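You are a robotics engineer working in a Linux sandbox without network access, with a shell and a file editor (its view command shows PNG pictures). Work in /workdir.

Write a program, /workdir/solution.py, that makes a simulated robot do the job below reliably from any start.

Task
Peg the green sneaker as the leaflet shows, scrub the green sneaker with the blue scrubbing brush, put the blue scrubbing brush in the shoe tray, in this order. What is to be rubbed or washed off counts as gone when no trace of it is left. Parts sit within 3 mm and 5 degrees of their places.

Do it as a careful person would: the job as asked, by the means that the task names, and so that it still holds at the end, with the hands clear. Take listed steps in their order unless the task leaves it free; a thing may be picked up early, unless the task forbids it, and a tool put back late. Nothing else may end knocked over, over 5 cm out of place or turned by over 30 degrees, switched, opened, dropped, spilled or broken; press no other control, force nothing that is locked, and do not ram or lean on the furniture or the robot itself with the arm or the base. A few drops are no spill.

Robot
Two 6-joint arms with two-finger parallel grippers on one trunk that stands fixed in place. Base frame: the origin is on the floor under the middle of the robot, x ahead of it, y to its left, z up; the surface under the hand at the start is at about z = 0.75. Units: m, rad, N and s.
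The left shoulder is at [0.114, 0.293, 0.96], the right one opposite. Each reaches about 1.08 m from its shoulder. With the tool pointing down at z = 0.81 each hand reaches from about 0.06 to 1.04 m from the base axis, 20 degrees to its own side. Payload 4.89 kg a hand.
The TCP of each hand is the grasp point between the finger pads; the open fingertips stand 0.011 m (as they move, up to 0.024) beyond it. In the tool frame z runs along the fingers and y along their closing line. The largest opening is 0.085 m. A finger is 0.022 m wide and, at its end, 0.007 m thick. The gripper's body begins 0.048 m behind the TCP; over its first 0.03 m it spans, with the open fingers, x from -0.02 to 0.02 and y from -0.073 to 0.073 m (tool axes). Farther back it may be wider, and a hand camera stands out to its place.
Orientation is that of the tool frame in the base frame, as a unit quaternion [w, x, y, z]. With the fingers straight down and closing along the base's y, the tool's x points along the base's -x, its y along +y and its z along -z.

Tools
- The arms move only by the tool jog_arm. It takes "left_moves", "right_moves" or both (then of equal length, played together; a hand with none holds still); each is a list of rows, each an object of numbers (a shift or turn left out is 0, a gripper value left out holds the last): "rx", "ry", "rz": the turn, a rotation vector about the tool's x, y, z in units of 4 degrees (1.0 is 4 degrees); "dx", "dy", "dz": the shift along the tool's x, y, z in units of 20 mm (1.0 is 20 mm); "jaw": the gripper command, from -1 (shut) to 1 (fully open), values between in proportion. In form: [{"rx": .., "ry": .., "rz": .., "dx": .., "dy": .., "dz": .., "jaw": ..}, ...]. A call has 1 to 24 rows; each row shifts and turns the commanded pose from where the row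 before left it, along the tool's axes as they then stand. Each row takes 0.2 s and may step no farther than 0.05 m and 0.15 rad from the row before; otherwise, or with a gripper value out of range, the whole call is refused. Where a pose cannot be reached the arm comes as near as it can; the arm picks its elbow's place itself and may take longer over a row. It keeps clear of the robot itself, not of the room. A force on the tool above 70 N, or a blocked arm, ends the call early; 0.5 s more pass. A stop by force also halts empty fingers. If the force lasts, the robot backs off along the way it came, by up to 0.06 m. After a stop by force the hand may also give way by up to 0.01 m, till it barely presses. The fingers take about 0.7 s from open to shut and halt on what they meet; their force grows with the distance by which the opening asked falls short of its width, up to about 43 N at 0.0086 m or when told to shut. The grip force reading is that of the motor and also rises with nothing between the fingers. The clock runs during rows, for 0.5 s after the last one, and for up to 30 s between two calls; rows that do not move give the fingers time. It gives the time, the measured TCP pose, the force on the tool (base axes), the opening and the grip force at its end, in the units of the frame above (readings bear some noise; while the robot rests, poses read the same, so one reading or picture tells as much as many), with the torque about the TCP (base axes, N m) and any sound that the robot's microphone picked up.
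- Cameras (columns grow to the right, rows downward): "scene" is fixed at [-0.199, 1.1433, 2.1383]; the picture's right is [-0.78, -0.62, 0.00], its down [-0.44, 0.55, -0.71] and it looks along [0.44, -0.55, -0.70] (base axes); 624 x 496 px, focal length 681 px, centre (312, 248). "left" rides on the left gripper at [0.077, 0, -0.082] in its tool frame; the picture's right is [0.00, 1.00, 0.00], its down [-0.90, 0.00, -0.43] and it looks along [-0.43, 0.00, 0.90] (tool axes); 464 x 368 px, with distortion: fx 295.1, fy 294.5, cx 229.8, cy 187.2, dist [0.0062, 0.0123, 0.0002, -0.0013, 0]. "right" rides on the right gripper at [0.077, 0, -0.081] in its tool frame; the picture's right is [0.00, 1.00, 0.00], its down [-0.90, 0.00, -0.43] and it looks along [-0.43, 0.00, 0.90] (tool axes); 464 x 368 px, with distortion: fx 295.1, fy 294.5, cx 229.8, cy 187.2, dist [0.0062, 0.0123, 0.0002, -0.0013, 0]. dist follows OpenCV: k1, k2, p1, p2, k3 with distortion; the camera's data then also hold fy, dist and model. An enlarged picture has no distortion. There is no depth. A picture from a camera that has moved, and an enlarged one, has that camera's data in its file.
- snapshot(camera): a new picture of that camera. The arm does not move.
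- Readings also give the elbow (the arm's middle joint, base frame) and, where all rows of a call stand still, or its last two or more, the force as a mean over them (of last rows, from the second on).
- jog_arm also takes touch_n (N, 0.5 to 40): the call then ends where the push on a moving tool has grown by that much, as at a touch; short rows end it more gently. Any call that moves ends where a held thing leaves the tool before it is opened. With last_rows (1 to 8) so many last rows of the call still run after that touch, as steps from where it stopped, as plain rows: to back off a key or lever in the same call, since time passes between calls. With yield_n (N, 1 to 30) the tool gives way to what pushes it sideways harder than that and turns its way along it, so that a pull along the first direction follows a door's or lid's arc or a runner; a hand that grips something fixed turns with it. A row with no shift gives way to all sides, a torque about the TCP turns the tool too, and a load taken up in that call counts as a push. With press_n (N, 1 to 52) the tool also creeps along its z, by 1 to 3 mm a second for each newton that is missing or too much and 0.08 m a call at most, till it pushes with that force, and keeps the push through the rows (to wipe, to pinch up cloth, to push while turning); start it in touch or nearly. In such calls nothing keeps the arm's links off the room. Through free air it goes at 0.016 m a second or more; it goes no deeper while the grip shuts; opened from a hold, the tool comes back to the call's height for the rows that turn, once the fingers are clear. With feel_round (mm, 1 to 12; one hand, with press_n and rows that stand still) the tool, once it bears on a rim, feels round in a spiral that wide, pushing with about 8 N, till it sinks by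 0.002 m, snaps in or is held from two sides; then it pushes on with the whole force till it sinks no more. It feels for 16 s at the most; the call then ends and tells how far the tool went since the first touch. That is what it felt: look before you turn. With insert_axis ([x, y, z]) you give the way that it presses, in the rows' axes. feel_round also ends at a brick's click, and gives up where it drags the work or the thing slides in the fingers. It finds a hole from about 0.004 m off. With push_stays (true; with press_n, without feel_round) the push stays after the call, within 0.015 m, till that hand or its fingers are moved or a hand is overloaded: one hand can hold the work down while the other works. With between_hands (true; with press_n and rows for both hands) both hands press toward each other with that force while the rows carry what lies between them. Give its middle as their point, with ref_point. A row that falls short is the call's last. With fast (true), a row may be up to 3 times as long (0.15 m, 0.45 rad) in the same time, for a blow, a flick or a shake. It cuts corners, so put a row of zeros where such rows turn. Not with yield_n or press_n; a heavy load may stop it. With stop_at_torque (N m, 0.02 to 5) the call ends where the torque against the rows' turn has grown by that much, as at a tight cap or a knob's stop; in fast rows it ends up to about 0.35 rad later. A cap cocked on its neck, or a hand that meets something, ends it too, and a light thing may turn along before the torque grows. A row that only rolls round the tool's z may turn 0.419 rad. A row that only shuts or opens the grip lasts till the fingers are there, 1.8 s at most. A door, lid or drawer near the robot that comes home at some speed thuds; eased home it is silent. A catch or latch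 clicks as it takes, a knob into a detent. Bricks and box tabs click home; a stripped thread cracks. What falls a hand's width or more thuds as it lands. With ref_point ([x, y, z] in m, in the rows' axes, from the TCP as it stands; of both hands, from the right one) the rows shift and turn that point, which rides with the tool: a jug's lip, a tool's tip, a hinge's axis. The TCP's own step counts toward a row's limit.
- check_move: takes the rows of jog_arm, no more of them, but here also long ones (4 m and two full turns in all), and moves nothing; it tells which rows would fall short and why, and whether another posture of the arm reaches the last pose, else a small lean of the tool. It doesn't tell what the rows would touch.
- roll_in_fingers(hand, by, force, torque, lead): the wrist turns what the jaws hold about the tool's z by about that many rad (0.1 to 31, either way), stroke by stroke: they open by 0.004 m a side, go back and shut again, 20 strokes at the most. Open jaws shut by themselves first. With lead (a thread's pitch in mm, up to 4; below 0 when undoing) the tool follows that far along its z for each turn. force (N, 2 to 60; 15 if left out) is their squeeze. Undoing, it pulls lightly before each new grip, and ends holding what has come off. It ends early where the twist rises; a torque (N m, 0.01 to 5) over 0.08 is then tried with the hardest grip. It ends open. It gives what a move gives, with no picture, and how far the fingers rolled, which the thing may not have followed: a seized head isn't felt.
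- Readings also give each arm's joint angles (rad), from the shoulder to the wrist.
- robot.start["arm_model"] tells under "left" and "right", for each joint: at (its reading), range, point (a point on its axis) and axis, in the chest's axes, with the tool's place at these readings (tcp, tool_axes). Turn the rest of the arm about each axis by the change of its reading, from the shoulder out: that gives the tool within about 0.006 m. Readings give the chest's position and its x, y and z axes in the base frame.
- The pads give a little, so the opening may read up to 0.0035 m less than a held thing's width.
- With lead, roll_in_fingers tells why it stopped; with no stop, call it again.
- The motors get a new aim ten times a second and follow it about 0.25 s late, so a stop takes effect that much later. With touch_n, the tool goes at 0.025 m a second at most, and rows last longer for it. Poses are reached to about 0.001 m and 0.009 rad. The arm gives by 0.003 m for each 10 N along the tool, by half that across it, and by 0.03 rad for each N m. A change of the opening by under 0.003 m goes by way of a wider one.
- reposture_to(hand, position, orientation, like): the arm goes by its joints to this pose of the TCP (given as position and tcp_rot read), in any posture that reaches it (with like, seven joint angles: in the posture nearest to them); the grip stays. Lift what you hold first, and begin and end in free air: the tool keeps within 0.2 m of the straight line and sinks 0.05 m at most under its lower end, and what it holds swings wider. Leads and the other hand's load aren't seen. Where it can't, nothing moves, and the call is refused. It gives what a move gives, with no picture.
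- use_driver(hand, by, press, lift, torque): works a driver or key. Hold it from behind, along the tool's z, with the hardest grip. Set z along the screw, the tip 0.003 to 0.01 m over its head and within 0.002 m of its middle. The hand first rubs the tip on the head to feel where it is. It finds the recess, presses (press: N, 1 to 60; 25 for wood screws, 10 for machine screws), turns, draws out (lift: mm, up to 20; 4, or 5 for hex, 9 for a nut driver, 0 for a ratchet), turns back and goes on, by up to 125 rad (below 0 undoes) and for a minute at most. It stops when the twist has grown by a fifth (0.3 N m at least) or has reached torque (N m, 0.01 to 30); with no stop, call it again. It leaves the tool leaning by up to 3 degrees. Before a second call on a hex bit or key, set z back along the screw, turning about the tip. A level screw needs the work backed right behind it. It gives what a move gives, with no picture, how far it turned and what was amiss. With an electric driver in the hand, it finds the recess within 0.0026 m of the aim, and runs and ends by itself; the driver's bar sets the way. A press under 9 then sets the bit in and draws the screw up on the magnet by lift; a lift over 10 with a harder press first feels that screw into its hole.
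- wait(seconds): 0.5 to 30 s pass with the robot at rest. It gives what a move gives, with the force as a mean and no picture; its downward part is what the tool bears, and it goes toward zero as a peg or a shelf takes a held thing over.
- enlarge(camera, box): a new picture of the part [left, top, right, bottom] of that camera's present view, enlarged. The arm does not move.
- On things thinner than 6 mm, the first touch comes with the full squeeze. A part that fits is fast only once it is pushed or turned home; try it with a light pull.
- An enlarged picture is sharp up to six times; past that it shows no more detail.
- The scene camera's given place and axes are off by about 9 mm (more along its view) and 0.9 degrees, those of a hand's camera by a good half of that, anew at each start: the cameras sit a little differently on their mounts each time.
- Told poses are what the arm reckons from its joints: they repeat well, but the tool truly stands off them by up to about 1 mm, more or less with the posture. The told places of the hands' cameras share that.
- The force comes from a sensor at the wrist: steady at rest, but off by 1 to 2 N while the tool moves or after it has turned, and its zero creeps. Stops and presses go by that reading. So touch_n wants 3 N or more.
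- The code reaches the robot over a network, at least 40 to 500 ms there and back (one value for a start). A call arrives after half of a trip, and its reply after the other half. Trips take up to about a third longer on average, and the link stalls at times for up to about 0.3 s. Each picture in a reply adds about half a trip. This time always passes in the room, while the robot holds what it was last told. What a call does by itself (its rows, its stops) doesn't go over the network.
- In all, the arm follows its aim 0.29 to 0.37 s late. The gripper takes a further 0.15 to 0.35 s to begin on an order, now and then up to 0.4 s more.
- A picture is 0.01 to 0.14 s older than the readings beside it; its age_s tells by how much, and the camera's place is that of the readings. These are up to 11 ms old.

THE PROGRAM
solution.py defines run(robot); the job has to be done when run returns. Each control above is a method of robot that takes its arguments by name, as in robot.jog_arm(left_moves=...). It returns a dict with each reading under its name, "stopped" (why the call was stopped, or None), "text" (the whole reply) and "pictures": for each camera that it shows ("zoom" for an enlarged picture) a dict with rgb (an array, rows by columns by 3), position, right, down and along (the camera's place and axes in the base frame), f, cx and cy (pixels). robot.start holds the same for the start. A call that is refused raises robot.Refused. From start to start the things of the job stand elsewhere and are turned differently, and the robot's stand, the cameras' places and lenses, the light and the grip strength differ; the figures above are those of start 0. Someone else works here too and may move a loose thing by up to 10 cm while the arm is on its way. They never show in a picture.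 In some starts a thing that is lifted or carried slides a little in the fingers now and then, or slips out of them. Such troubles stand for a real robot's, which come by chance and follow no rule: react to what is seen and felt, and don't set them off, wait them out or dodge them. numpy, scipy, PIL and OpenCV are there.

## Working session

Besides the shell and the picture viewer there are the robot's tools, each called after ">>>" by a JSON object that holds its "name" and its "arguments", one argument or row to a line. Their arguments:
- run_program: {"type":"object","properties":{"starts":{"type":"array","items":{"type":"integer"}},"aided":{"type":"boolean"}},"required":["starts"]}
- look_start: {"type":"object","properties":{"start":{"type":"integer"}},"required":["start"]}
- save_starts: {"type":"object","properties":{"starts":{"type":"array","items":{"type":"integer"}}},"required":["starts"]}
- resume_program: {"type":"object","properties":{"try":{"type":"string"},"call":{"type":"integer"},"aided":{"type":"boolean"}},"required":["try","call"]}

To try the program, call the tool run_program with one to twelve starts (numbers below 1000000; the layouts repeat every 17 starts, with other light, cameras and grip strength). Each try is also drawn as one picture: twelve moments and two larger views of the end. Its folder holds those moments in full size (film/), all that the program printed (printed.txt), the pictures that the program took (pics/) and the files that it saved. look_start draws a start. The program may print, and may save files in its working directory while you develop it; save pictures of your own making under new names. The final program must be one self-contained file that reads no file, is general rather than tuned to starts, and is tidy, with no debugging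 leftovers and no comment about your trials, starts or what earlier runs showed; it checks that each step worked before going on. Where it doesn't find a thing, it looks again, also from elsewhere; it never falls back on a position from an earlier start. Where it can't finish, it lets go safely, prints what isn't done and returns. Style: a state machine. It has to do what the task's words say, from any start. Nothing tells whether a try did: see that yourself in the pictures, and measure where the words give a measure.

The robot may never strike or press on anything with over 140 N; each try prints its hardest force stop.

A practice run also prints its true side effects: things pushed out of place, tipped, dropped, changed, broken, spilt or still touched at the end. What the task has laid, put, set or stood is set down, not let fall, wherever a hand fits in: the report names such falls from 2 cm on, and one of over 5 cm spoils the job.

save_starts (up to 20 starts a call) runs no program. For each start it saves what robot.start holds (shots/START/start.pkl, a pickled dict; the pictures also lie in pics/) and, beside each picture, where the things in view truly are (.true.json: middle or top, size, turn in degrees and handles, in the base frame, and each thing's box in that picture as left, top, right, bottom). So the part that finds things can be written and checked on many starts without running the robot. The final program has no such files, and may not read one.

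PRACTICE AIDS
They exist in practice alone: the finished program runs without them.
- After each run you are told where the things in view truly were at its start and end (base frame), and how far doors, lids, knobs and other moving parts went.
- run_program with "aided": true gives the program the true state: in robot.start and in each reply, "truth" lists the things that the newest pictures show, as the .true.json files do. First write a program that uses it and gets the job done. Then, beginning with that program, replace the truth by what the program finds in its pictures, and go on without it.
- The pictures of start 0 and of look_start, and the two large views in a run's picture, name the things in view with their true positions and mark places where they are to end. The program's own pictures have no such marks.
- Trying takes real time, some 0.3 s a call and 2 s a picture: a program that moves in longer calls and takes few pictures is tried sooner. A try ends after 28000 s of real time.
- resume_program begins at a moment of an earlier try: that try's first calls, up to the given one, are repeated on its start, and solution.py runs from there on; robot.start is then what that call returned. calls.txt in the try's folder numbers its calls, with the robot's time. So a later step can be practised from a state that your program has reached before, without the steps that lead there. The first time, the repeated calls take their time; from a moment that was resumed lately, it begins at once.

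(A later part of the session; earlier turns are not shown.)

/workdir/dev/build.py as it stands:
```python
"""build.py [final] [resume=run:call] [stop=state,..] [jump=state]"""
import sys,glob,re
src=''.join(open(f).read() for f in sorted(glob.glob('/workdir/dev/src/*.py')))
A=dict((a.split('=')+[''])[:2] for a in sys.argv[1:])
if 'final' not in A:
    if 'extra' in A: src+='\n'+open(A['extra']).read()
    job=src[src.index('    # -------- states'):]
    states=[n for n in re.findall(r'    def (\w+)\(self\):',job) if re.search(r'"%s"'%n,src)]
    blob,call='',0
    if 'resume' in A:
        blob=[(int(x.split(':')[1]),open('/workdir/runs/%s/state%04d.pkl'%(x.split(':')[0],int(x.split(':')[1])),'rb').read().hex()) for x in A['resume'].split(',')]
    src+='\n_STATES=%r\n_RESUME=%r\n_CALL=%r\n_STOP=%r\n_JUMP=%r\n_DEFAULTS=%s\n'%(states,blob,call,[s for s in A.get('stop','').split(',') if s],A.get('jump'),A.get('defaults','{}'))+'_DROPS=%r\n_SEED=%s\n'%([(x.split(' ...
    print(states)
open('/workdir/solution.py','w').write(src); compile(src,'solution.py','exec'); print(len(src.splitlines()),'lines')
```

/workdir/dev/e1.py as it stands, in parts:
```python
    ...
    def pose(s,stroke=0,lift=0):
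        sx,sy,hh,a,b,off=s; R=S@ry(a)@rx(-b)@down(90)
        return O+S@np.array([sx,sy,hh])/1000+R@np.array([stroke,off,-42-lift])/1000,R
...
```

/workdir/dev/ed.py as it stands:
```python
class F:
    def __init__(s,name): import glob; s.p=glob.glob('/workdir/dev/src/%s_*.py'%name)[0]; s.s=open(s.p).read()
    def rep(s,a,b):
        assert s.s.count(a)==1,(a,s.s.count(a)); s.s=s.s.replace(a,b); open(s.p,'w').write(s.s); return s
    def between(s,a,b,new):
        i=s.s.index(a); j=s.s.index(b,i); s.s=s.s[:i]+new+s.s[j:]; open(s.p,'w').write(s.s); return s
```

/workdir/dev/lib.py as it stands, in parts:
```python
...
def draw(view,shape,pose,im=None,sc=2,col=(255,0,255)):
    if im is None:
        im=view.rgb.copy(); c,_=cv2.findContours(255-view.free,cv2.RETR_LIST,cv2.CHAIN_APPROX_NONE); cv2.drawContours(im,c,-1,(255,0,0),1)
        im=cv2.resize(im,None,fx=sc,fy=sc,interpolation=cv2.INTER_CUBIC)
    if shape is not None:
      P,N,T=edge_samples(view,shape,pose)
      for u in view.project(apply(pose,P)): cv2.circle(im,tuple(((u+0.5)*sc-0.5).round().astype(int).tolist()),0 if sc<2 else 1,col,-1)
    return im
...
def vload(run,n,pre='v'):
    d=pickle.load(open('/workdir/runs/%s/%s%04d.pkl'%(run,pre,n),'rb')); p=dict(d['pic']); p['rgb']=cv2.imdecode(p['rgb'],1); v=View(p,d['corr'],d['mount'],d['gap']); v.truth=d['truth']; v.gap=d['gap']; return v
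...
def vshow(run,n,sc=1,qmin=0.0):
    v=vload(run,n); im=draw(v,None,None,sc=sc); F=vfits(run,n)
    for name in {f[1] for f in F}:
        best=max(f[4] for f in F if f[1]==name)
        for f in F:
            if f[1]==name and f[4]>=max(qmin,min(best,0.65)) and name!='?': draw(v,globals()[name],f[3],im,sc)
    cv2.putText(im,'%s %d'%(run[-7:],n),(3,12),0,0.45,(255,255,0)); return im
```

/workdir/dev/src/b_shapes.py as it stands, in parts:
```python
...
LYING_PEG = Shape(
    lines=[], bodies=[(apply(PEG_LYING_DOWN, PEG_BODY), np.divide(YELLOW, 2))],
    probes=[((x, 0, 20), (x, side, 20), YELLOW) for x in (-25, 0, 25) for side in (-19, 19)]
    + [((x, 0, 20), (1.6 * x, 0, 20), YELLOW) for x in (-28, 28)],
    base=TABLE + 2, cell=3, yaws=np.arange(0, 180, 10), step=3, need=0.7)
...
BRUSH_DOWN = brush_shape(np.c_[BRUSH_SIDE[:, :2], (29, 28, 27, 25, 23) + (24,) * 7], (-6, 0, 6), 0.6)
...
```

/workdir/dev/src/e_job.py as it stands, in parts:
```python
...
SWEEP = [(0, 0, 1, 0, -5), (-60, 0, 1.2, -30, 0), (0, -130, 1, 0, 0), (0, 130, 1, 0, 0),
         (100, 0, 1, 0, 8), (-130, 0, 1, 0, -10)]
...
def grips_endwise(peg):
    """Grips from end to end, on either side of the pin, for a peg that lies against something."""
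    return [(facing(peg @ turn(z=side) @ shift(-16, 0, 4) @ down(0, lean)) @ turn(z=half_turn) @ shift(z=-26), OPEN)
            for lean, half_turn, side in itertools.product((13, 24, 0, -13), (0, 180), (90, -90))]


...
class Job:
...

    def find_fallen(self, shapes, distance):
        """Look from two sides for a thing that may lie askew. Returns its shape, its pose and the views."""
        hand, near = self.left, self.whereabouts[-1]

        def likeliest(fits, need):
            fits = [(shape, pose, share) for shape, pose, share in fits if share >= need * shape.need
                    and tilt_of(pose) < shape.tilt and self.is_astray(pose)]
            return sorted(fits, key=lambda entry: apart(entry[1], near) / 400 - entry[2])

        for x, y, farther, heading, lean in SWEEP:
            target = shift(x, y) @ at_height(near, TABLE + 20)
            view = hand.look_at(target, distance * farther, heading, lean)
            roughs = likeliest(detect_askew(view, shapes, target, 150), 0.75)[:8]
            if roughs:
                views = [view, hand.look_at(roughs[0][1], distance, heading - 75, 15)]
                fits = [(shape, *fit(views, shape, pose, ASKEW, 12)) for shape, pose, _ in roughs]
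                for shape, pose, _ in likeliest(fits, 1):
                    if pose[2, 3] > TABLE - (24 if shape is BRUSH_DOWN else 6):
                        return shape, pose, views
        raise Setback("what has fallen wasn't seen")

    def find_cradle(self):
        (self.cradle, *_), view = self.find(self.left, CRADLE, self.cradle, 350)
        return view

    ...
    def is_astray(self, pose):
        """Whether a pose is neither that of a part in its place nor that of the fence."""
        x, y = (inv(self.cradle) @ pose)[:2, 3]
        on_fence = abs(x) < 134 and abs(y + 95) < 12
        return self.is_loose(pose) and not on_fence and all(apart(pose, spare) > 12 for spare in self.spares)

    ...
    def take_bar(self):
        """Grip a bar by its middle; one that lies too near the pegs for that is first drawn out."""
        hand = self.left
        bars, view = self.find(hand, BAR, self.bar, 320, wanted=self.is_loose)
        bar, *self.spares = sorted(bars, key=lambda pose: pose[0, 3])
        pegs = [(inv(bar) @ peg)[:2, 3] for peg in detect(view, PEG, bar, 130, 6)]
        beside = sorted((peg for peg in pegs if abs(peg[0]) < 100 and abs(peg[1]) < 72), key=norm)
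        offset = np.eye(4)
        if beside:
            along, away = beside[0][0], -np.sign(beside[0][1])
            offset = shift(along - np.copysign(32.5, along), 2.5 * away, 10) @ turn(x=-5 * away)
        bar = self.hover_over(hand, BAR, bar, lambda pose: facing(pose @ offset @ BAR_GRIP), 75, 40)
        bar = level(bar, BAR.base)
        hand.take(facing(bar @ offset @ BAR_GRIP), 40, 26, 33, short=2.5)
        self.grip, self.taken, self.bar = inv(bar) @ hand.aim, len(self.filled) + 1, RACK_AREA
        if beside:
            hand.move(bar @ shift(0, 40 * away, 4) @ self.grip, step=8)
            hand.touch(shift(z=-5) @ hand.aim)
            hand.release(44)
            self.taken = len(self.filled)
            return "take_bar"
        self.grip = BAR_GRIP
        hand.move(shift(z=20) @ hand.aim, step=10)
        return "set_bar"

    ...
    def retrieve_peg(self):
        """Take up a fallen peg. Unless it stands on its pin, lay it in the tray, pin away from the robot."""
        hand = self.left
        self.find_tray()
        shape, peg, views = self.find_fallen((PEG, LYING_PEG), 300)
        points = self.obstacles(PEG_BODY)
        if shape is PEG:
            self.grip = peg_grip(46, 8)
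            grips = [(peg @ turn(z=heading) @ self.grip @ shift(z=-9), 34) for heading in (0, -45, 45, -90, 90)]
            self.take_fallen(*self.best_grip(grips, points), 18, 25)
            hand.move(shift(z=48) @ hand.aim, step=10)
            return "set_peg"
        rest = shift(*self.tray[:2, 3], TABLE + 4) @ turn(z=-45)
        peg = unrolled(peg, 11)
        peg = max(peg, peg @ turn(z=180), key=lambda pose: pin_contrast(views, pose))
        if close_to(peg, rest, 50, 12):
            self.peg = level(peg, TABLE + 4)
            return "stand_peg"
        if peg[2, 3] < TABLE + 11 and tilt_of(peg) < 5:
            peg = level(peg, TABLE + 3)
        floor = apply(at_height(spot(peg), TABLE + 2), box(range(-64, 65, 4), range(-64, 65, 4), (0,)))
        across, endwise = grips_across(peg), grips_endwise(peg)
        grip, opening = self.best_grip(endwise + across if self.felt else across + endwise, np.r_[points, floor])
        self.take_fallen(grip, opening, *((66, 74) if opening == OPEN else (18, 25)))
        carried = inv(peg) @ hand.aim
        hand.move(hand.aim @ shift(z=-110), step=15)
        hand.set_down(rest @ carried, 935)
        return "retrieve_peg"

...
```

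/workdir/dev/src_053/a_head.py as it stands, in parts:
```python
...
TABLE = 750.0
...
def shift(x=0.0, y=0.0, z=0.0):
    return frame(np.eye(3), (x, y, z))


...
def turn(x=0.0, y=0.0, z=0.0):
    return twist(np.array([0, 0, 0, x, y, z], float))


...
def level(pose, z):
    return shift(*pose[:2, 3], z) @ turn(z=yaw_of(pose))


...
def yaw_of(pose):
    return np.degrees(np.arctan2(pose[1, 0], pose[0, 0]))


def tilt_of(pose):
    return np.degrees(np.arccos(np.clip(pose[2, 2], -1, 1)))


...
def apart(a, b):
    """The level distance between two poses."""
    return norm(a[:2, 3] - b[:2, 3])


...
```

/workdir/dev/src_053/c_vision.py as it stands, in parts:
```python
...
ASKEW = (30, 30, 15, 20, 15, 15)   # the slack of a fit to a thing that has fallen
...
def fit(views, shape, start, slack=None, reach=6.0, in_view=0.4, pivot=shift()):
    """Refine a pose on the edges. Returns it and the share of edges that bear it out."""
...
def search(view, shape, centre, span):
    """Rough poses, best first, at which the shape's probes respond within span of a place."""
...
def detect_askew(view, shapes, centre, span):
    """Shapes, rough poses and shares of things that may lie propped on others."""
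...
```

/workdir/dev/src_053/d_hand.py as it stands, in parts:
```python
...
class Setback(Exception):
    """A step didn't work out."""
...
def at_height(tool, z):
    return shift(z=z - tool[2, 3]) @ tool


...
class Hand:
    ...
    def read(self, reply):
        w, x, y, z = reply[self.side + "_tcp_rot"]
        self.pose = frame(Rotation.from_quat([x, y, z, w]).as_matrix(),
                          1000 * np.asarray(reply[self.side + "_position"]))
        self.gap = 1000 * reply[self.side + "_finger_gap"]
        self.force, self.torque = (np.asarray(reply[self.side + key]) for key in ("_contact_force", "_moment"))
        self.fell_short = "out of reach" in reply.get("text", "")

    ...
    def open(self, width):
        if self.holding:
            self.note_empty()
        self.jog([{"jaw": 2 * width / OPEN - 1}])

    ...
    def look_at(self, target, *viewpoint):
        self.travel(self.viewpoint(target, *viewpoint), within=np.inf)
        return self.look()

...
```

```bash
cd /workdir/dev; W=150 ./lg 056_start133 115 150 | grep -v "jog r\|askew\|fit TRAY\|fit CRADLE\|fit PEG" | awk '!(/fit LYING/ && s[$1]++>1)' | head -40;  W=150 ./lg 057_start128 212 300 | grep -v "jog r\|askew\|fit TRAY\|fit CRADLE\|fit PEG" | awk '!(/fit LYING/ && s[$1]++)' | grep "LYING\|touch_n\|press_n\|SETB\|STATE\|-1.0 \["
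./py <<E
import glob
a=sorted(int(f[-8:-4]) for f in glob.glob('/workdir/runs/056_start133/v*.pkl'))[:12]; b=sorted(int(f[-8:-4]) for f in glob.glob('/workdir/runs/057_start128/v*.pkl'))
print(a,b)
ims=[vshow('056_start133',n,1,0.6) for n in (a[1],a[2],a[5],a[6])]+[vshow('057_start128',n,1,0.8) for n in (b[2],b[6],b[10],b[9])]
cv2.imwrite('/tmp/m.png',cv2.cvtColor(np.vstack([np.hstack(ims[:4]),np.hstack(ims[4:])]),cv2.COLOR_RGB2BGR))
E
```

```text
 115 0.0 STATE retrieve_peg
 116 178.7 jog l 10 [ 661.5 420.8 1067. ] F [1.2,-0.2,-0.7] M [0.01,0.22,-0.03] gap 0.0 31.9 
 118 181.0 jog l 6 [687.3 196.7 977.8] F [1.4,0.4,-0.1] M [-0.06,0.26,0.0] gap 0.0 31.7 
 120 184.5 jog l 10 [653.2 189.8 977.4] F [-0.6,0.2,-1.0] M [-0.07,-0.04,0.05] gap 0.0 31.5 
 122 186.7 jog l 6 [ 596.1 200.5 1038.2] F [0.5,-0.2,-1.1] M [0.04,0.14,0.0] gap 0.0 31.6 
 124 190.2 jog l 10 [671. 196.2 986.5] F [-0.9,0.1,-0.6] M [-0.07,-0.05,0.07] gap 0.0 31.8 
 125 190.2 fit LYING_PEG (641.9 144.5 757.5 | yaw -1.7 tilt 8.4) q 0.74 d [-0.3 -4.8 1. -3.8 7.5 5.7]
 125 190.2 fit LYING_PEG (641.9 145.3 757.7 | yaw -1.9 tilt 11.9) q 0.74 d [ 2.9 -6.9 -4.9 -1.4 4.9 6.5]
 127 192.8 jog l 1 1.0 [671. 196.4 986.6] F [-0.7,0.2,-0.8] M [-0.07,-0.03,0.08] gap 0.0851 0.0 
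 128 194.3 jog l 4 [663.5 230.7 921.6] F [-0.4,0.9,-0.2] M [-0.12,0.0,0.08] gap 0.0851 0.1 
 129 199.9 jog l 24 {'touch_n': 5} [649.4 181.9 813.1] F [0.3,-0.2,0.3] M [0.05,0.03,-0.03] gap 0.0851 0.1 
 130 202.3 jog l 8 {'touch_n': 5} [644.8 165.4 776.7] F [0.2,0.3,-0.2] M [-0.04,0.03,-0.01] gap 0.0851 0.0 
 131 205.2 jog l 1 -1.0 [648.6 169.8 780.7] F [7.1,11.7,6.6] M [0.15,-0.18,0.01] gap 0.0 33.0 
 132 208.2 jog l 1 0.9294117647058824 [648.1 170.6 780.6] F [0.1,0.2,-0.7] M [-0.08,0.01,-0.01] gap 0.0825 0.0 
 132 208.2 SETBACK the left hand shut to 0 mm,not on the thing
 134 210.1 jog l 1 [648.2 170.6 780.6] F [0.0,0.3,-0.4] M [-0.07,0.01,-0.03] gap 0.0825 0.0 
 135 211.5 jog l 3 [644.6 166.1 816.5] F [0.4,1.2,-1.6] M [-0.04,-0.02,-0.07] gap 0.0821 0.1 
 135 211.5 STATE check_pegs
 136 215.1 jog l 14 [ 531.5 26.4 1042.3] F [0.5,0.3,-0.3] M [-0.01,0.02,-0.03] gap 0.0825 0.0 
 137 215.1 STATE retrieve_peg
 138 218.0 jog l 8 [ 666.8 354.8 1066.3] F [1.9,0.0,-0.2] M [0.04,0.27,-0.05] gap 0.0825 0.1 
 140 220.1 jog l 5 [686.8 197.4 977.9] F [1.7,-0.3,-0.6] M [0.04,0.26,-0.05] gap 0.0825 0.1 
 142 223.5 jog l 10 [ 823.9 231. 1009.4] F [-0.3,0.0,-0.8] M [-0.05,-0.06,-0.01] gap 0.0825 0.1 
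 144 225.7 jog l 6 [ 595.9 200.8 1037.5] F [0.9,-0.3,-0.6] M [0.04,0.14,-0.04] gap 0.0825 0.0 
 146 228.2 jog l 4 [669.5 67. 979.1] F [1.1,0.2,-0.1] M [-0.01,0.2,-0.04] gap 0.0825 0.1 
 148 231.6 jog l 10 [ 825.1 159.8 1005.7] F [-0.7,-0.3,-0.8] M [0.01,-0.1,0.01] gap 0.0825 0.1 
 150 234.7 jog l 10 [669.2 327.1 980. ] F [1.4,0.1,-0.1] M [0.0,0.19,-0.04] gap 0.0825 0.0 
 212 0.0 STATE retrieve_peg
 218 380.1 fit LYING_PEG (532.7 -125.4 754.0 | yaw 30.6 tilt 7.0) q 0.89 d [ -8.1 0.6 -24.6 5.6 4.4 0. ]
 222 391.7 jog l 24 {'touch_n': 5} [ 531.7 -124.6 839. ] F [-0.5,1.1,1.6] M [-0.03,0.12,0.0] gap 0.0355 0.1 row 21 (left touch 
 223 393.6 jog l 5 {'press_n': 8} [ 531.9 -125. 838.5] F [-0.2,0.9,7.3] M [-0.29,-0.06,-0.04] gap 0.0364 1.1 
 225 396.9 SETBACK the left hand met something on its way down
 228 400.5 STATE check_pegs
 230 402.8 STATE retrieve_peg
 236 414.8 fit LYING_PEG (532.6 -126.3 752.3 | yaw 30.8 tilt 9.8) q 0.90 d [-1.9 -2.7 -3.6 -9.8 4.6 -0.3]
 240 425.7 jog l 24 {'touch_n': 5} [ 517.1 -100. 810.6] F [0.1,-0.5,-0.5] M [0.06,0.03,-0.01] gap 0.0852 0.0 
 241 428.2 jog l 8 {'touch_n': 5} [ 521.8 -107.5 771.8] F [-0.3,0.2,0.2] M [-0.04,-0.04,0.03] gap 0.0852 0.0 
 242 430.6 jog l 1 -1.0 [ 521.8 -107.3 776. ] F [-2.2,1.2,9.3] M [0.11,-0.04,0.03] gap 0.0 14.4 
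 243 433.1 SETBACK the left hand shut to 0 mm,not on the thing
 246 436.7 STATE check_pegs
 248 439.8 STATE retrieve_peg
 254 451.1 fit LYING_PEG (582.3 -90.9 753.3 | yaw 46.9 tilt 5.6) q 0.89 d [-3.6 -0.7 -7.7 2.8 5.3 -0.9]
 258 461.1 jog l 24 {'touch_n': 5} [567. -83.5 811.8] F [0.3,0.3,-0.1] M [-0.03,0.01,0.01] gap 0.0828 0.1 
 259 463.6 jog l 8 {'touch_n': 5} [570.6 -80.7 772.5] F [-0.4,-0.5,0.8] M [0.04,-0.04,0.0] gap 0.0828 0.0 
 260 465.6 jog l 1 -1.0 [570.4 -80.7 772.2] F [-1.0,-0.9,0.0] M [0.11,-0.13,-0.02] gap 0.0712 19.7 
 264 478.9 jog l 10 {'touch_n': 3.5} [577.8 511.9 778.3] F [-0.9,-0.8,-0.7] M [0.11,-0.11,0.0] gap 0.0712 19.5 row 8 (left touch 
 266 482.1 STATE retrieve_peg
 272 490.4 fit LYING_PEG (588.5 524.1 754.7 | yaw 134.3 tilt 2.0) q 0.97 d [ 0.6 -0.8 -2.1 -1.5 -5.7 1.4]
 272 490.4 STATE stand_peg
 276 500.8 fit LYING_PEG (589.6 523.2 754.3 | yaw -45.6 tilt 0.0) q 0.95 d [ 1.5 -0.2 0.3 -0. -0. 0.1]
 278 504.6 jog l 6 {'touch_n': 5} [579.8 533.5 781.5] F [-1.1,0.2,0.0] M [-0.02,-0.1,0.08] gap 0.04 0.0 
 279 506.2 jog l 1 -1.0 [579.8 533.6 781.6] F [-1.0,-0.3,-0.4] M [0.0,-0.12,0.1] gap 0.0216 20.2 
 286 524.8 jog l 8 {'touch_n': 5} [828.9 334.2 824.4] F [0.1,-0.3,1.0] M [0.01,0.02,0.04] gap 0.0216 19.2 row 8 (left touch 
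 287 526.8 jog l 6 {'press_n': 12,'insert_axis': [0.71,0.0,0.71]} [828.8 334.2 824.2] F [-1.1,0.4,11.3] M [-0.02,-0.06,0.0] gap 0.0216 19.4 
[117, 119, 121, 123, 125, 137, 139, 141, 143, 145, 147, 149] [214, 216, 218, 230, 232, 234, 236, 248, 250, 252, 254, 268, 270, 272, 276, 284]
```

View /tmp/m.png

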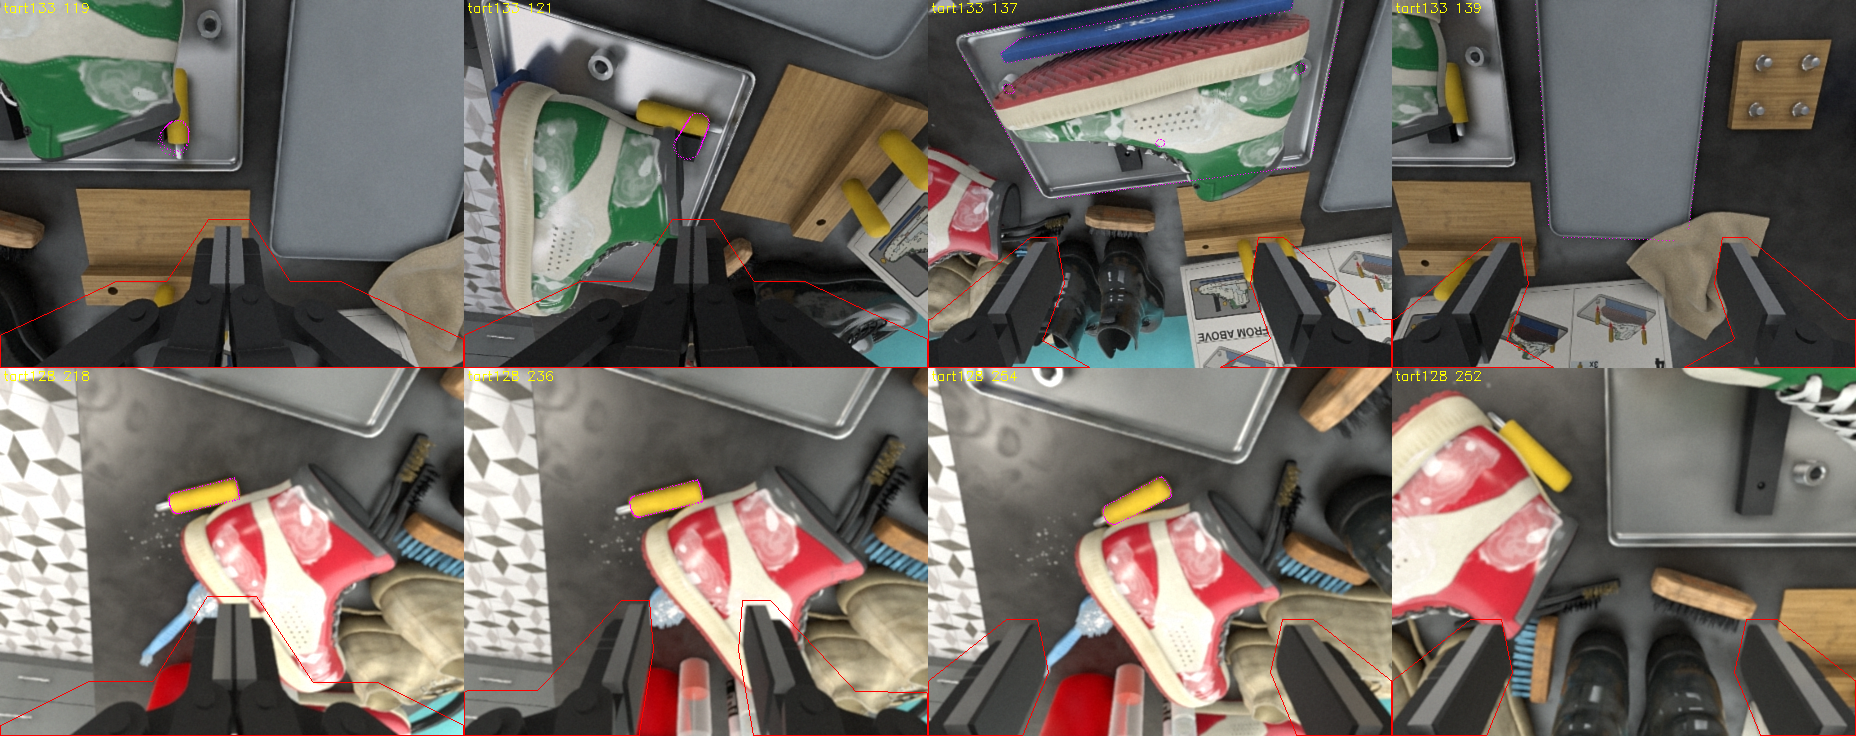

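```bash
cd /workdir/dev; ./py <<E
import glob
r='056_start133'; a=sorted(int(f[-8:-4]) for f in glob.glob('/workdir/runs/%s/v*.pkl'%r))[7:19]
T=shift(614,141,754)
ims=[]
for n in a:
    v=vload(r,n); p,q=fit([v],LYING_PEG,T,ASKEW,9,0.8); S=[s for s in itertools.islice(search(v,LYING_PEG,shift(650,190,770),150),6)]
    print(n,v.pose[:3,3],'true start',p[:3,3],round(q,2),'search',[s[:2,3].round().tolist() for s in S])
    im=draw(v,LYING_PEG,p,sc=1); cv2.putText(im,str(n),(3,12),0,0.45,(255,255,0)); ims.append(im)
cv2.imwrite('/tmp/m.png',cv2.cvtColor(np.vstack([np.hstack(ims[i:i+4]) for i in (0,4,8)]),cv2.COLOR_RGB2BGR))
E
```

```text
141 [ 614.29  198.47 1071.53] true start [613.2  139.81 754.04] 0.35 search [[620.0, 148.0], [764.0, 211.0], [734.0, 64.0], [737.0, 184.0], [755.0, 40.0], [752.0, 52.0]]
143 [ 798.07  327.99 1072.01] true start [615.66 140.78 756.78] 0.57 search [[626.0, 145.0], [647.0, 133.0], [776.0, 217.0], [746.0, 73.0], [746.0, 190.0], [776.0, 46.0]]
145 [ 526.78  242.04 1124.44] true start [612.48 150.63 753.22] 0.26 search [[617.0, 148.0], [761.0, 211.0], [731.0, 64.0], [734.0, 184.0], [761.0, 40.0], [509.0, 118.0]]
147 [ 589.78   67.55 1066.37] true start [614. 141. 754.] 0.0 search [[734.0, 58.0], [734.0, 178.0], [761.0, 202.0], [749.0, 46.0], [752.0, 187.0], [734.0, 130.0]]
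149 [ 800.    257.29 1068.61] true start [615.33 140.53 755.58] 0.34 search [[626.0, 145.0], [746.0, 67.0], [773.0, 40.0], [656.0, 154.0], [647.0, 145.0], [647.0, 136.0]]
151 [ 588.66  328.15 1067.26] true start [613.25 143.12 761.49] 0.68 search [[614.0, 145.0], [761.0, 217.0], [734.0, 190.0], [752.0, 202.0], [734.0, 121.0], [734.0, 148.0]]
153 [ 648.56  197.65 1053.56] true start [614. 141. 754.] 0.0 search [[767.0, 208.0], [737.0, 64.0], [737.0, 184.0], [758.0, 40.0], [752.0, 52.0], [755.0, 193.0]]
155 [ 806.78  327.28 1065.73] true start [615.41 140.66 754.54] 0.44 search [[632.0, 142.0], [620.0, 145.0], [644.0, 148.0], [746.0, 76.0], [773.0, 217.0], [746.0, 193.0]]
157 [ 510.62  198.46 1074.56] true start [613.64 139.81 754.02] 0.26 search [[617.0, 148.0], [641.0, 148.0], [758.0, 208.0], [731.0, 184.0], [509.0, 115.0], [605.0, 127.0]]
161 [ 432.36   44.53 1104.62] true start [614. 141. 754.] 0.0 search [[731.0, 175.0], [758.0, 202.0], [524.0, 145.0], [521.0, 70.0], [521.0, 79.0], [737.0, 151.0]]
163 [ 594.8   356.28 1160.14] true start [613.52 140.68 756.57] 0.77 search [[617.0, 145.0], [767.0, 217.0], [737.0, 190.0], [737.0, 76.0], [752.0, 199.0], [566.0, 136.0]]
165 [ 615.3   197.77 1071.44] true start [613.33 139.84 754.04] 0.35 search [[620.0, 148.0], [764.0, 211.0], [734.0, 67.0], [737.0, 181.0], [755.0, 40.0], [752.0, 52.0]]
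```

View /tmp/m.png

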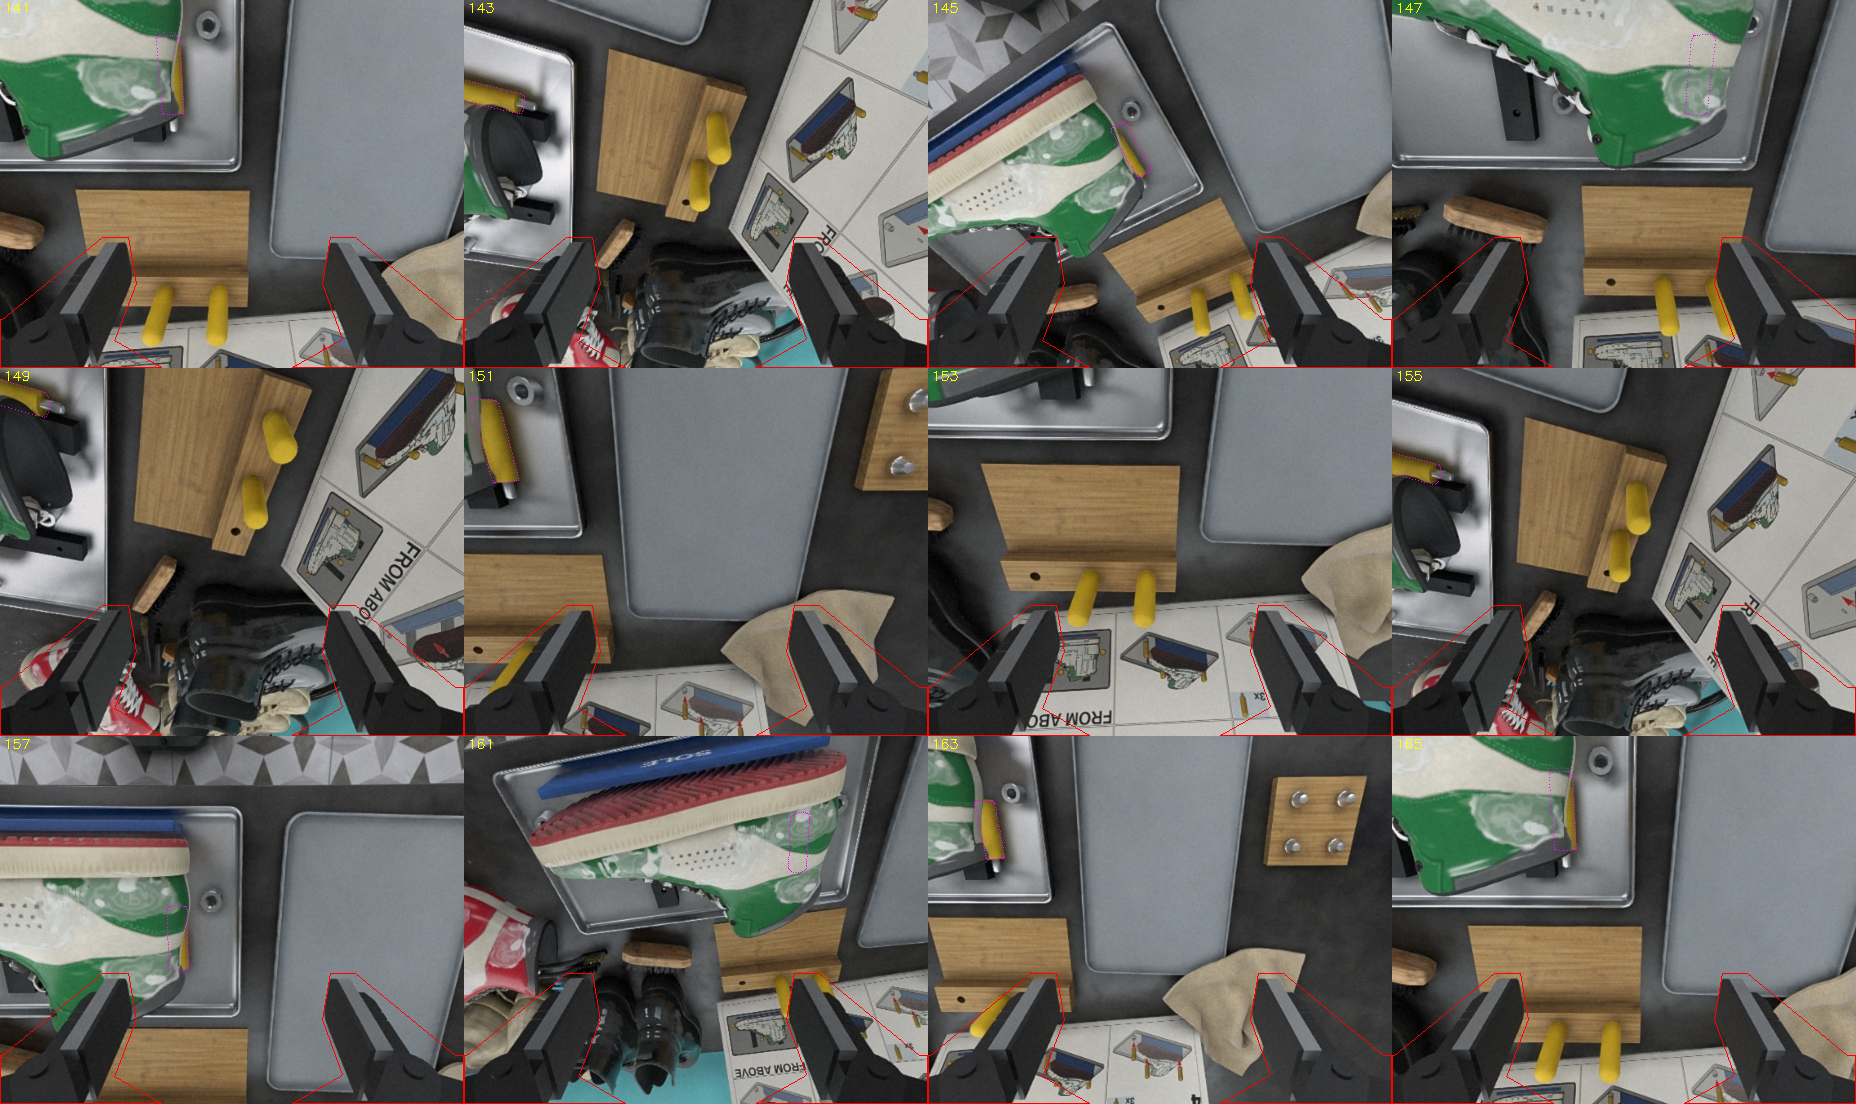

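```bash
cd /workdir/dev; python - <<E
exec(open('/workdir/dev/ed.py').read())
b=F('b'); e=F('e')
e.between('    def find_fallen','    def find_cradle','''    def find_fallen(self, shapes, distance):
        """Find a thing that may lie askew or half hidden. Returns its shape, its pose and two views of it."""
        hand, near, ruled_out = self.left, self.whereabouts[-1], []

        def likeliest(fits, need):
            fits = [(shape, pose, share) for shape, pose, share in fits
                    if share >= need * shape.need and tilt_of(pose) < shape.tilt and self.is_astray(pose)
                    and all(apart(pose, other) > 40 for other in ruled_out)]
            return sorted(fits, key=lambda entry: apart(entry[1], near) / 400 - entry[2])

        for x, y, farther, heading, lean in SWEEP:
            target = shift(x, y) @ at_height(near, TABLE + 20)
            view = hand.look_at(target, distance * farther, heading, lean)
            roughs = likeliest(detect_askew(view, shapes, target, 150), 0.45)[:8]
            if roughs:
                views = [hand.look_at(roughs[0][1], distance, side, 15) for side in (-25, -95)]
                fits = [(shape, *fit(views, shape, pose, ASKEW, 12)) for shape, pose, _ in roughs]
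                for shape, pose, _ in likeliest(fits, 1):
                    if pose[2, 3] > TABLE - (24 if shape is BRUSH_DOWN else 6):
                        return shape, pose, views
                ruled_out.append(roughs[0][1])
        raise Setback("what has fallen wasn't seen")

''')
e.rep("            peg = level(peg, TABLE + 3)\n","            peg = level(fit(views, LYING_PEG, level(peg, TABLE + 2))[0], TABLE + 3)\n")
e.rep("shift(-16, 0, 4)","shift(-13.5, 0, 4)")
E
python build.py resume=054_start133:115,056_start133:137 stop=take_peg
./py <<E
for r,ns,T in (('056_start133',(123,125),shift(642,144,754)),('057_start128',(234,236),shift(532,-126,754)@turn(z=31))):
    V=[vload(r,n) for n in ns]
    for z in (0,2,4):
        p,q=fit(V,LYING_PEG,level(T,TABLE+z)); print(r,z,p[:3,3],yaw_of(p),q)
E
```

```text
['survey', 'check_bars', 'take_bar', 'set_bar', 'retrieve_bar', 'check_sneaker', 'retrieve_sneaker', 'take_sneaker', 'lay_sneaker', 'check_pegs', 'take_peg', 'set_peg', 'retrieve_peg', 'stand_peg', 'take_brush', 'hand_over', 'retrieve_brush', 'scrub', 'inspect', 'stow', 'check_tray']
1480 lines
056_start133 0 [644.61 141.23 750.4 ] -0.19987730463087097 0.5743243243243243
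056_start133 2 [643.66 141.83 752.48] -0.281530281790523 0.6486486486486487
056_start133 4 [643.15 142.43 754.34] -0.1972525440335524 0.6891891891891891
057_start128 0 [ 531.4  -125.51  750.16] 31.049998257361178 0.873015873015873
057_start128 2 [ 531.62 -124.76  752.02] 31.069778850053453 0.9047619047619048
057_start128 4 [ 531.86 -124.07  753.91] 30.70621245954936 0.8968253968253969
```

>>> {"name": "resume_program", "arguments": {
  "try": "054_start133",
  "call": 115
}}

```text
start 133: the program ran to its end; ended at 275 s after 48 calls; force stops 0; side effects: none; picture: runs/058_start133/film.png
truly, at the start (base frame, m): scrubbing cradle middle [0.592, 0.016, 0.779], turned -90.0 degrees; rest bar middle [0.754, 0.12, 0.763], turned -1.0 degrees; rest bar middle [0.808, 0.12, 0.763], turned -1.0 degrees; holding peg middle [0.86, 0.184, 0.802], turned -91.0 degrees; holding peg middle [0.86, 0.119, 0.802], turned -91.0 degrees; holding peg middle [0.859, 0.054, 0.802], turned -91.0 degrees; green sneaker middle [0.655, 0.354, 0.804], turned -2.0 degrees; blue scrubbing brush middle [0.589, -0.503, 0.765], turned -111.0 degrees; new stud middle [0.578, 0.523, 0.776], turned -90.0 degrees; shoe tray middle [0.655, 0.354, 0.756], turned -92.0 degrees; new stud middle [0.632, 0.523, 0.776], turned -90.0 degrees; new stud middle [0.578, 0.577, 0.776], turned -90.0 degrees; stud block middle [0.605, 0.55, 0.759], turned -90.0 degrees; new stud middle [0.632, 0.577, 0.776], turned -90.0 degrees; black-bristled shoe brush middle [0.781, -0.081, 0.768], turned -108.0 degrees; brass wire brush middle [0.772, -0.251, 0.76], turned -83.0 degrees
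truly, at the end (base frame, m): scrubbing cradle middle [0.592, 0.016, 0.779], turned -90.0 degrees; rest bar middle [0.592, -0.035, 0.763], turned 90.0 degrees; rest bar middle [0.592, 0.116, 0.763], turned 90.0 degrees; holding peg middle [0.86, 0.184, 0.802], turned -91.0 degrees; holding peg middle [0.86, 0.119, 0.802], turned -90.0 degrees; holding peg middle [0.86, 0.055, 0.802], turned 106.0 degrees; green sneaker middle [0.591, 0.011, 0.822], turned -93.0 degrees; blue scrubbing brush middle [0.589, -0.503, 0.765], turned -111.0 degrees; new stud middle [0.578, 0.523, 0.776], turned -90.0 degrees; shoe tray middle [0.655, 0.355, 0.756], turned -92.0 degrees; new stud middle [0.632, 0.523, 0.776], turned -90.0 degrees; new stud middle [0.578, 0.577, 0.776], turned -90.0 degrees; stud block middle [0.605, 0.55, 0.759], turned -90.0 degrees; new stud middle [0.632, 0.577, 0.776], turned -90.0 degrees; black-bristled shoe brush middle [0.781, -0.081, 0.768], turned -108.0 degrees; brass wire brush middle [0.772, -0.251, 0.76], turned -83.0 degrees
truly, parts that move: soap pump slides from 0 (shut) to 10 (open) mm: -0 at the start, -0 to -0 on the way, -0 at the end; white cleaner spray button slides from 0 (shut) to 4 (open) mm: -0 at the start, -0 to -0 on the way, -0 at the end
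Not done: pegging the sneaker; scrubbing the sneaker; putting the brush in the tray
```

```bash
cd /workdir/dev; python - <<E
exec(open('/workdir/dev/ed.py').read())
e=F('e')
e.rep('''        self.taken = len(self.filled)
        return "take_peg"
''','''        self.taken = len(self.filled)
        return "check_sneaker"
''')
E
./st 053_start121; python build.py resume=054_start131:349 stop=scrub
```

```text
0:survey 17:check_bars 19:take_bar 28:set_bar 36:check_bars 38:take_bar 50:take_bar 59:set_bar 67:check_bars 69:check_sneaker 71:take_sneaker 77:lay_sneaker 91:check_sneaker 93:check_pegs 95:take_peg 109:set_peg 120:check_pegs 122:take_peg 135:set_peg 146:check_pegs 148:take_peg 160:set_peg 171:check_pegs 173:take_brush 183:hand_over 196:scrub 264:inspect 276:stow 284:check_tray 286:check_sneaker 288:check_pegs t=536.6
['survey', 'check_bars', 'take_bar', 'set_bar', 'retrieve_bar', 'check_sneaker', 'retrieve_sneaker', 'take_sneaker', 'lay_sneaker', 'check_pegs', 'take_peg', 'set_peg', 'retrieve_peg', 'stand_peg', 'take_brush', 'hand_over', 'retrieve_brush', 'scrub', 'inspect', 'stow', 'check_tray']
1480 lines
```

>>> {"name": "resume_program", "arguments": {
  "try": "054_start131",
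  "call": 349
}}

```text
start 131: the program ran to its end; ended at 1003 s after 199 calls; force stops 6, the hardest at 70 N; side effects: blue scrubbing brush was let fall 3 cm into its place; picture: runs/059_start131/film.png
truly, at the start (base frame, m): scrubbing cradle middle [0.557, 0.119, 0.779], turned -88.0 degrees; rest bar middle [0.731, 0.22, 0.763], turned 0.0 degrees; rest bar middle [0.785, 0.22, 0.763], turned 0.0 degrees; holding peg middle [0.837, 0.285, 0.802], turned -90.0 degrees; holding peg middle [0.837, 0.22, 0.802], turned -90.0 degrees; holding peg middle [0.837, 0.155, 0.802], turned -90.0 degrees; green sneaker middle [0.604, 0.448, 0.804], turned 2.0 degrees; blue scrubbing brush middle [0.537, -0.401, 0.765], turned -108.0 degrees; new stud middle [0.528, 0.623, 0.776], turned -90.0 degrees; new stud middle [0.582, 0.623, 0.776], turned -90.0 degrees; new stud middle [0.528, 0.677, 0.776], turned -90.0 degrees; shoe tray middle [0.604, 0.447, 0.756], turned -88.0 degrees
truly, at the end (base frame, m): scrubbing cradle middle [0.557, 0.119, 0.779], turned -88.0 degrees; rest bar middle [0.559, 0.068, 0.763], turned 92.0 degrees; holding peg middle [0.602, 0.116, 0.801], turned 44.0 degrees; holding peg middle [0.508, -0.046, 0.8], turned 58.0 degrees; holding peg middle [0.529, 0.281, 0.8], turned 148.0 degrees; green sneaker middle [0.555, 0.12, 0.822], turned -88.0 degrees; blue scrubbing brush middle [0.508, -0.219, 0.765], turned -88.0 degrees; shoe tray top [0.604, 0.448, 0.754], turned -88.0 degrees; shoe tray middle [0.604, 0.448, 0.756], turned -88.0 degrees; stud block middle [0.555, 0.65, 0.759], turned -90.0 degrees
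truly, parts that move: soap pump slides from 0 (shut) to 10 (open) mm: -0 at the start, -0 to -0 on the way, -0 at the end; white cleaner spray button slides from 0 (shut) to 4 (open) mm: -0 at the start, -0 to -0 on the way, -0 at the end
Setback in retrieve_brush: stopped in row 22 (right hand): the force on the tool passed its limit at 70 N (the readings are from after the stop); the commanded pose is now the measured one
Setback in retrieve_brush: stopped in row 22 (right hand): the force on the tool passed its limit at 70 N (the readings are from after the stop); the commanded pose is now the measured one
Setback in retrieve_brush: stopped in row 22 (right hand): the force on the tool passed its limit at 70 N (the readings are from after the stop); the commanded pose is now the measured one
Setback in retrieve_brush: stopped in row 22 (right hand): the force on the tool passed its limit at 70 N (the readings are from after the stop); the commanded pose is now the measured one
Setback in retrieve_brush: stopped in row 23 (right hand): the force on the tool passed its limit at 70 N (the readings are from after the stop); the commanded pose is now the measured one
Setback in retrieve_brush: stopped in row 23 (right hand): the force on the tool passed its limit at 70 N (the readings are from after the stop); the commanded pose is now the measured one
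Setback in take_brush: the right hand met something on its way down
Setback in take_brush: the right hand met something on its way down
Setback in retrieve_brush: the left hand shut to 0 mm, not on the thing
Not done: scrubbing the sneaker; putting the brush in the tray
```

```bash
cd /workdir/dev; ./st 059_start131 | cut -c1-100000 | sed 's/(the readings[^]]*//g' | fold -w 220; W=190 ./lg 059_start131 349 375 | grep -v "askew\|REACH" | awk '!(/fit BRUSH/ && s[$1]++>1)'
```

```text
349:retrieve_brush [364  SETBACK stopped in row 22 (right hand): the force on the tool passed its limit at 70 N ] 372:retrieve_brush [387  SETBACK stopped in row 22 (right hand): the force on the tool passed its limit at
 70 N ] 395:retrieve_brush [410  SETBACK stopped in row 22 (right hand): the force on the tool passed its limit at 70 N ] 418:retrieve_brush [433  SETBACK stopped in row 22 (right hand): the force on the tool passed its 
limit at 70 N ] 441:retrieve_brush [456  SETBACK stopped in row 23 (right hand): the force on the tool passed its limit at 70 N ] 464:retrieve_brush [479  SETBACK stopped in row 23 (right hand): the force on the tool pas
sed its limit at 70 N ] 487:retrieve_brush 505:take_brush [514  SETBACK the right hand met something on its way down] 517:take_brush [526  SETBACK the right hand met something on its way down] 529:take_brush 529:retrieve
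_brush [543  SETBACK the left hand shut to 0 mm, not on the thing] t=1003.2
 349 0.0 STATE retrieve_brush
 350 575.9 jog r 9 [ 430.7 -560.2 1080.7] F [0.7,4.7,0.9] M [-0.64,0.09,0.04] gap 0.0 20.0 
 351 580.4 jog l 20 [ 556.2 -255.9 1058.3] F [-1.0,2.7,0.0] M [-0.3,0.02,0.06] gap 0.0297 0.2 
 353 583.4 jog l 4 [ 454.2 -368.8 1036.8] F [-0.4,3.2,0.1] M [-0.36,0.14,-0.09] gap 0.0297 0.2 
 355 586.0 jog l 9 [ 538.2 -321.5 1036.6] F [-1.7,4.0,0.3] M [-0.44,-0.01,0.11] gap 0.0297 0.0 
 356 586.0 fit BRUSH_UP (534.1 -408.8 753.7 | yaw -108.8 tilt 16.4) q 0.80 d [ 0.7 2.8 -8.8 10.2 1.7 -0. ]
 356 586.0 fit BRUSH_UP (534.1 -408.8 753.7 | yaw -108.8 tilt 16.5) q 0.80 d [ 0.4 2.4 -7.3 9. 2.3 -0. ]
 356 586.0 bristles_up True
 357 590.3 jog l 15 [ 519.9 330. 1079.2] F [-1.3,2.1,-0.8] M [-0.21,-0.07,0.01] gap 0.0297 0.1 
 359 592.1 jog r 1 0.22352941176470598 [ 430.8 -559.4 1080.3] F [0.7,4.3,1.0] M [-0.59,0.07,0.06] gap 0.0528 0.0 
 360 595.7 jog r 14 [ 531.6 -418. 949.7] F [1.4,10.3,2.5] M [-1.39,0.13,0.15] gap 0.0525 0.1 
 361 601.2 jog r 24 {'touch_n': 5} [ 531.3 -418.3 829.4] F [0.2,0.4,0.6] M [-0.05,0.03,0.0] gap 0.0525 0.0 
 362 604.1 jog r 11 {'touch_n': 5} [ 530.5 -417.9 774.7] F [0.3,-0.1,-0.1] M [0.0,0.04,-0.01] gap 0.0525 0.0 
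 363 605.6 jog r 1 -1.0 [ 530.5 -417.9 774.9] F [0.0,-0.3,-0.5] M [0.03,-0.03,-0.03] gap 0.0221 24.8 
 364 610.6 jog r 22 [ 509.2 -221. 839.4] F [-2.4,-1.3,2.0] M [0.12,-0.01,-0.03] gap 0.0221 24.7 row 22 (right hand): the force on the tool passed its limit at 70 N (t {'stops so far': '1,the
 364 610.6 SETBACK stopped in row 22 (right hand): the force on the tool passed its limit at 70 N (the readings are from after the stop); the commanded pose is now the measured one
 365 611.5 jog r 1 [ 509.2 -221. 839.4] F [-1.2,-0.7,-0.2] M [0.1,-0.01,-0.02] gap 0.0221 24.7 {'stops so far': '1,the hardest at 70 N'}
 366 612.4 jog l 1 [ 520.3 329.9 1079. ] F [-1.0,2.4,-0.5] M [-0.27,0.0,0.04] gap 0.0297 0.1 {'stops so far': '1,the hardest at 70 N'}
 367 613.3 jog l 1 [ 520.3 329.9 1079. ] F [-1.3,2.4,-0.4] M [-0.27,-0.05,0.05] gap 0.0297 0.1 {'stops so far': '1,the hardest at 70 N'}
 368 617.8 jog r 19 [ 529.6 -418.4 803.9] F [0.1,0.1,-0.1] M [-0.02,0.02,0.01] gap 0.0221 25.2 {'stops so far': '1,the hardest at 70 N'}
 369 620.3 jog r 10 {'touch_n': 3.5} [ 529.8 -418.5 774.5] F [0.6,0.2,1.0] M [-0.06,0.03,-0.01] gap 0.0221 24.4 row 10 (right touch {'stops so far': '1,the hardest at 70 N'}
 370 621.6 jog r 1 -0.15058823529411758 [ 529.7 -418.5 774.5] F [0.2,-0.4,0.0] M [0.04,0.02,-0.02] gap 0.036 0.1 {'stops so far': '1,the hardest at 70 N'}
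 371 623.1 jog r 4 [ 529.2 -418.4 824.4] F [0.0,-0.2,-0.8] M [0.01,0.01,-0.04] gap 0.036 0.1 {'stops so far': '1,the hardest at 70 N'}
 372 624.5 jog r 3 [ 529.5 -418.2 864.5] F [-0.1,-0.2,-1.0] M [0.01,-0.02,-0.04] gap 0.036 0.1 {'stops so far': '1,the hardest at 70 N'}
 372 624.5 STATE retrieve_brush
 373 628.4 jog r 16 [ 429.7 -559.5 1081. ] F [-0.9,-6.2,-2.2] M [0.82,-0.09,-0.13] gap 0.036 0.1 {'stops so far': '1,the hardest at 70 N'}
 374 632.2 jog l 17 [ 538.3 -274.5 1061.8] F [-1.4,2.7,-0.4] M [-0.31,-0.08,0.01] gap 0.0297 0.0 {'stops so far': '1,the hardest at 70 N'}
```

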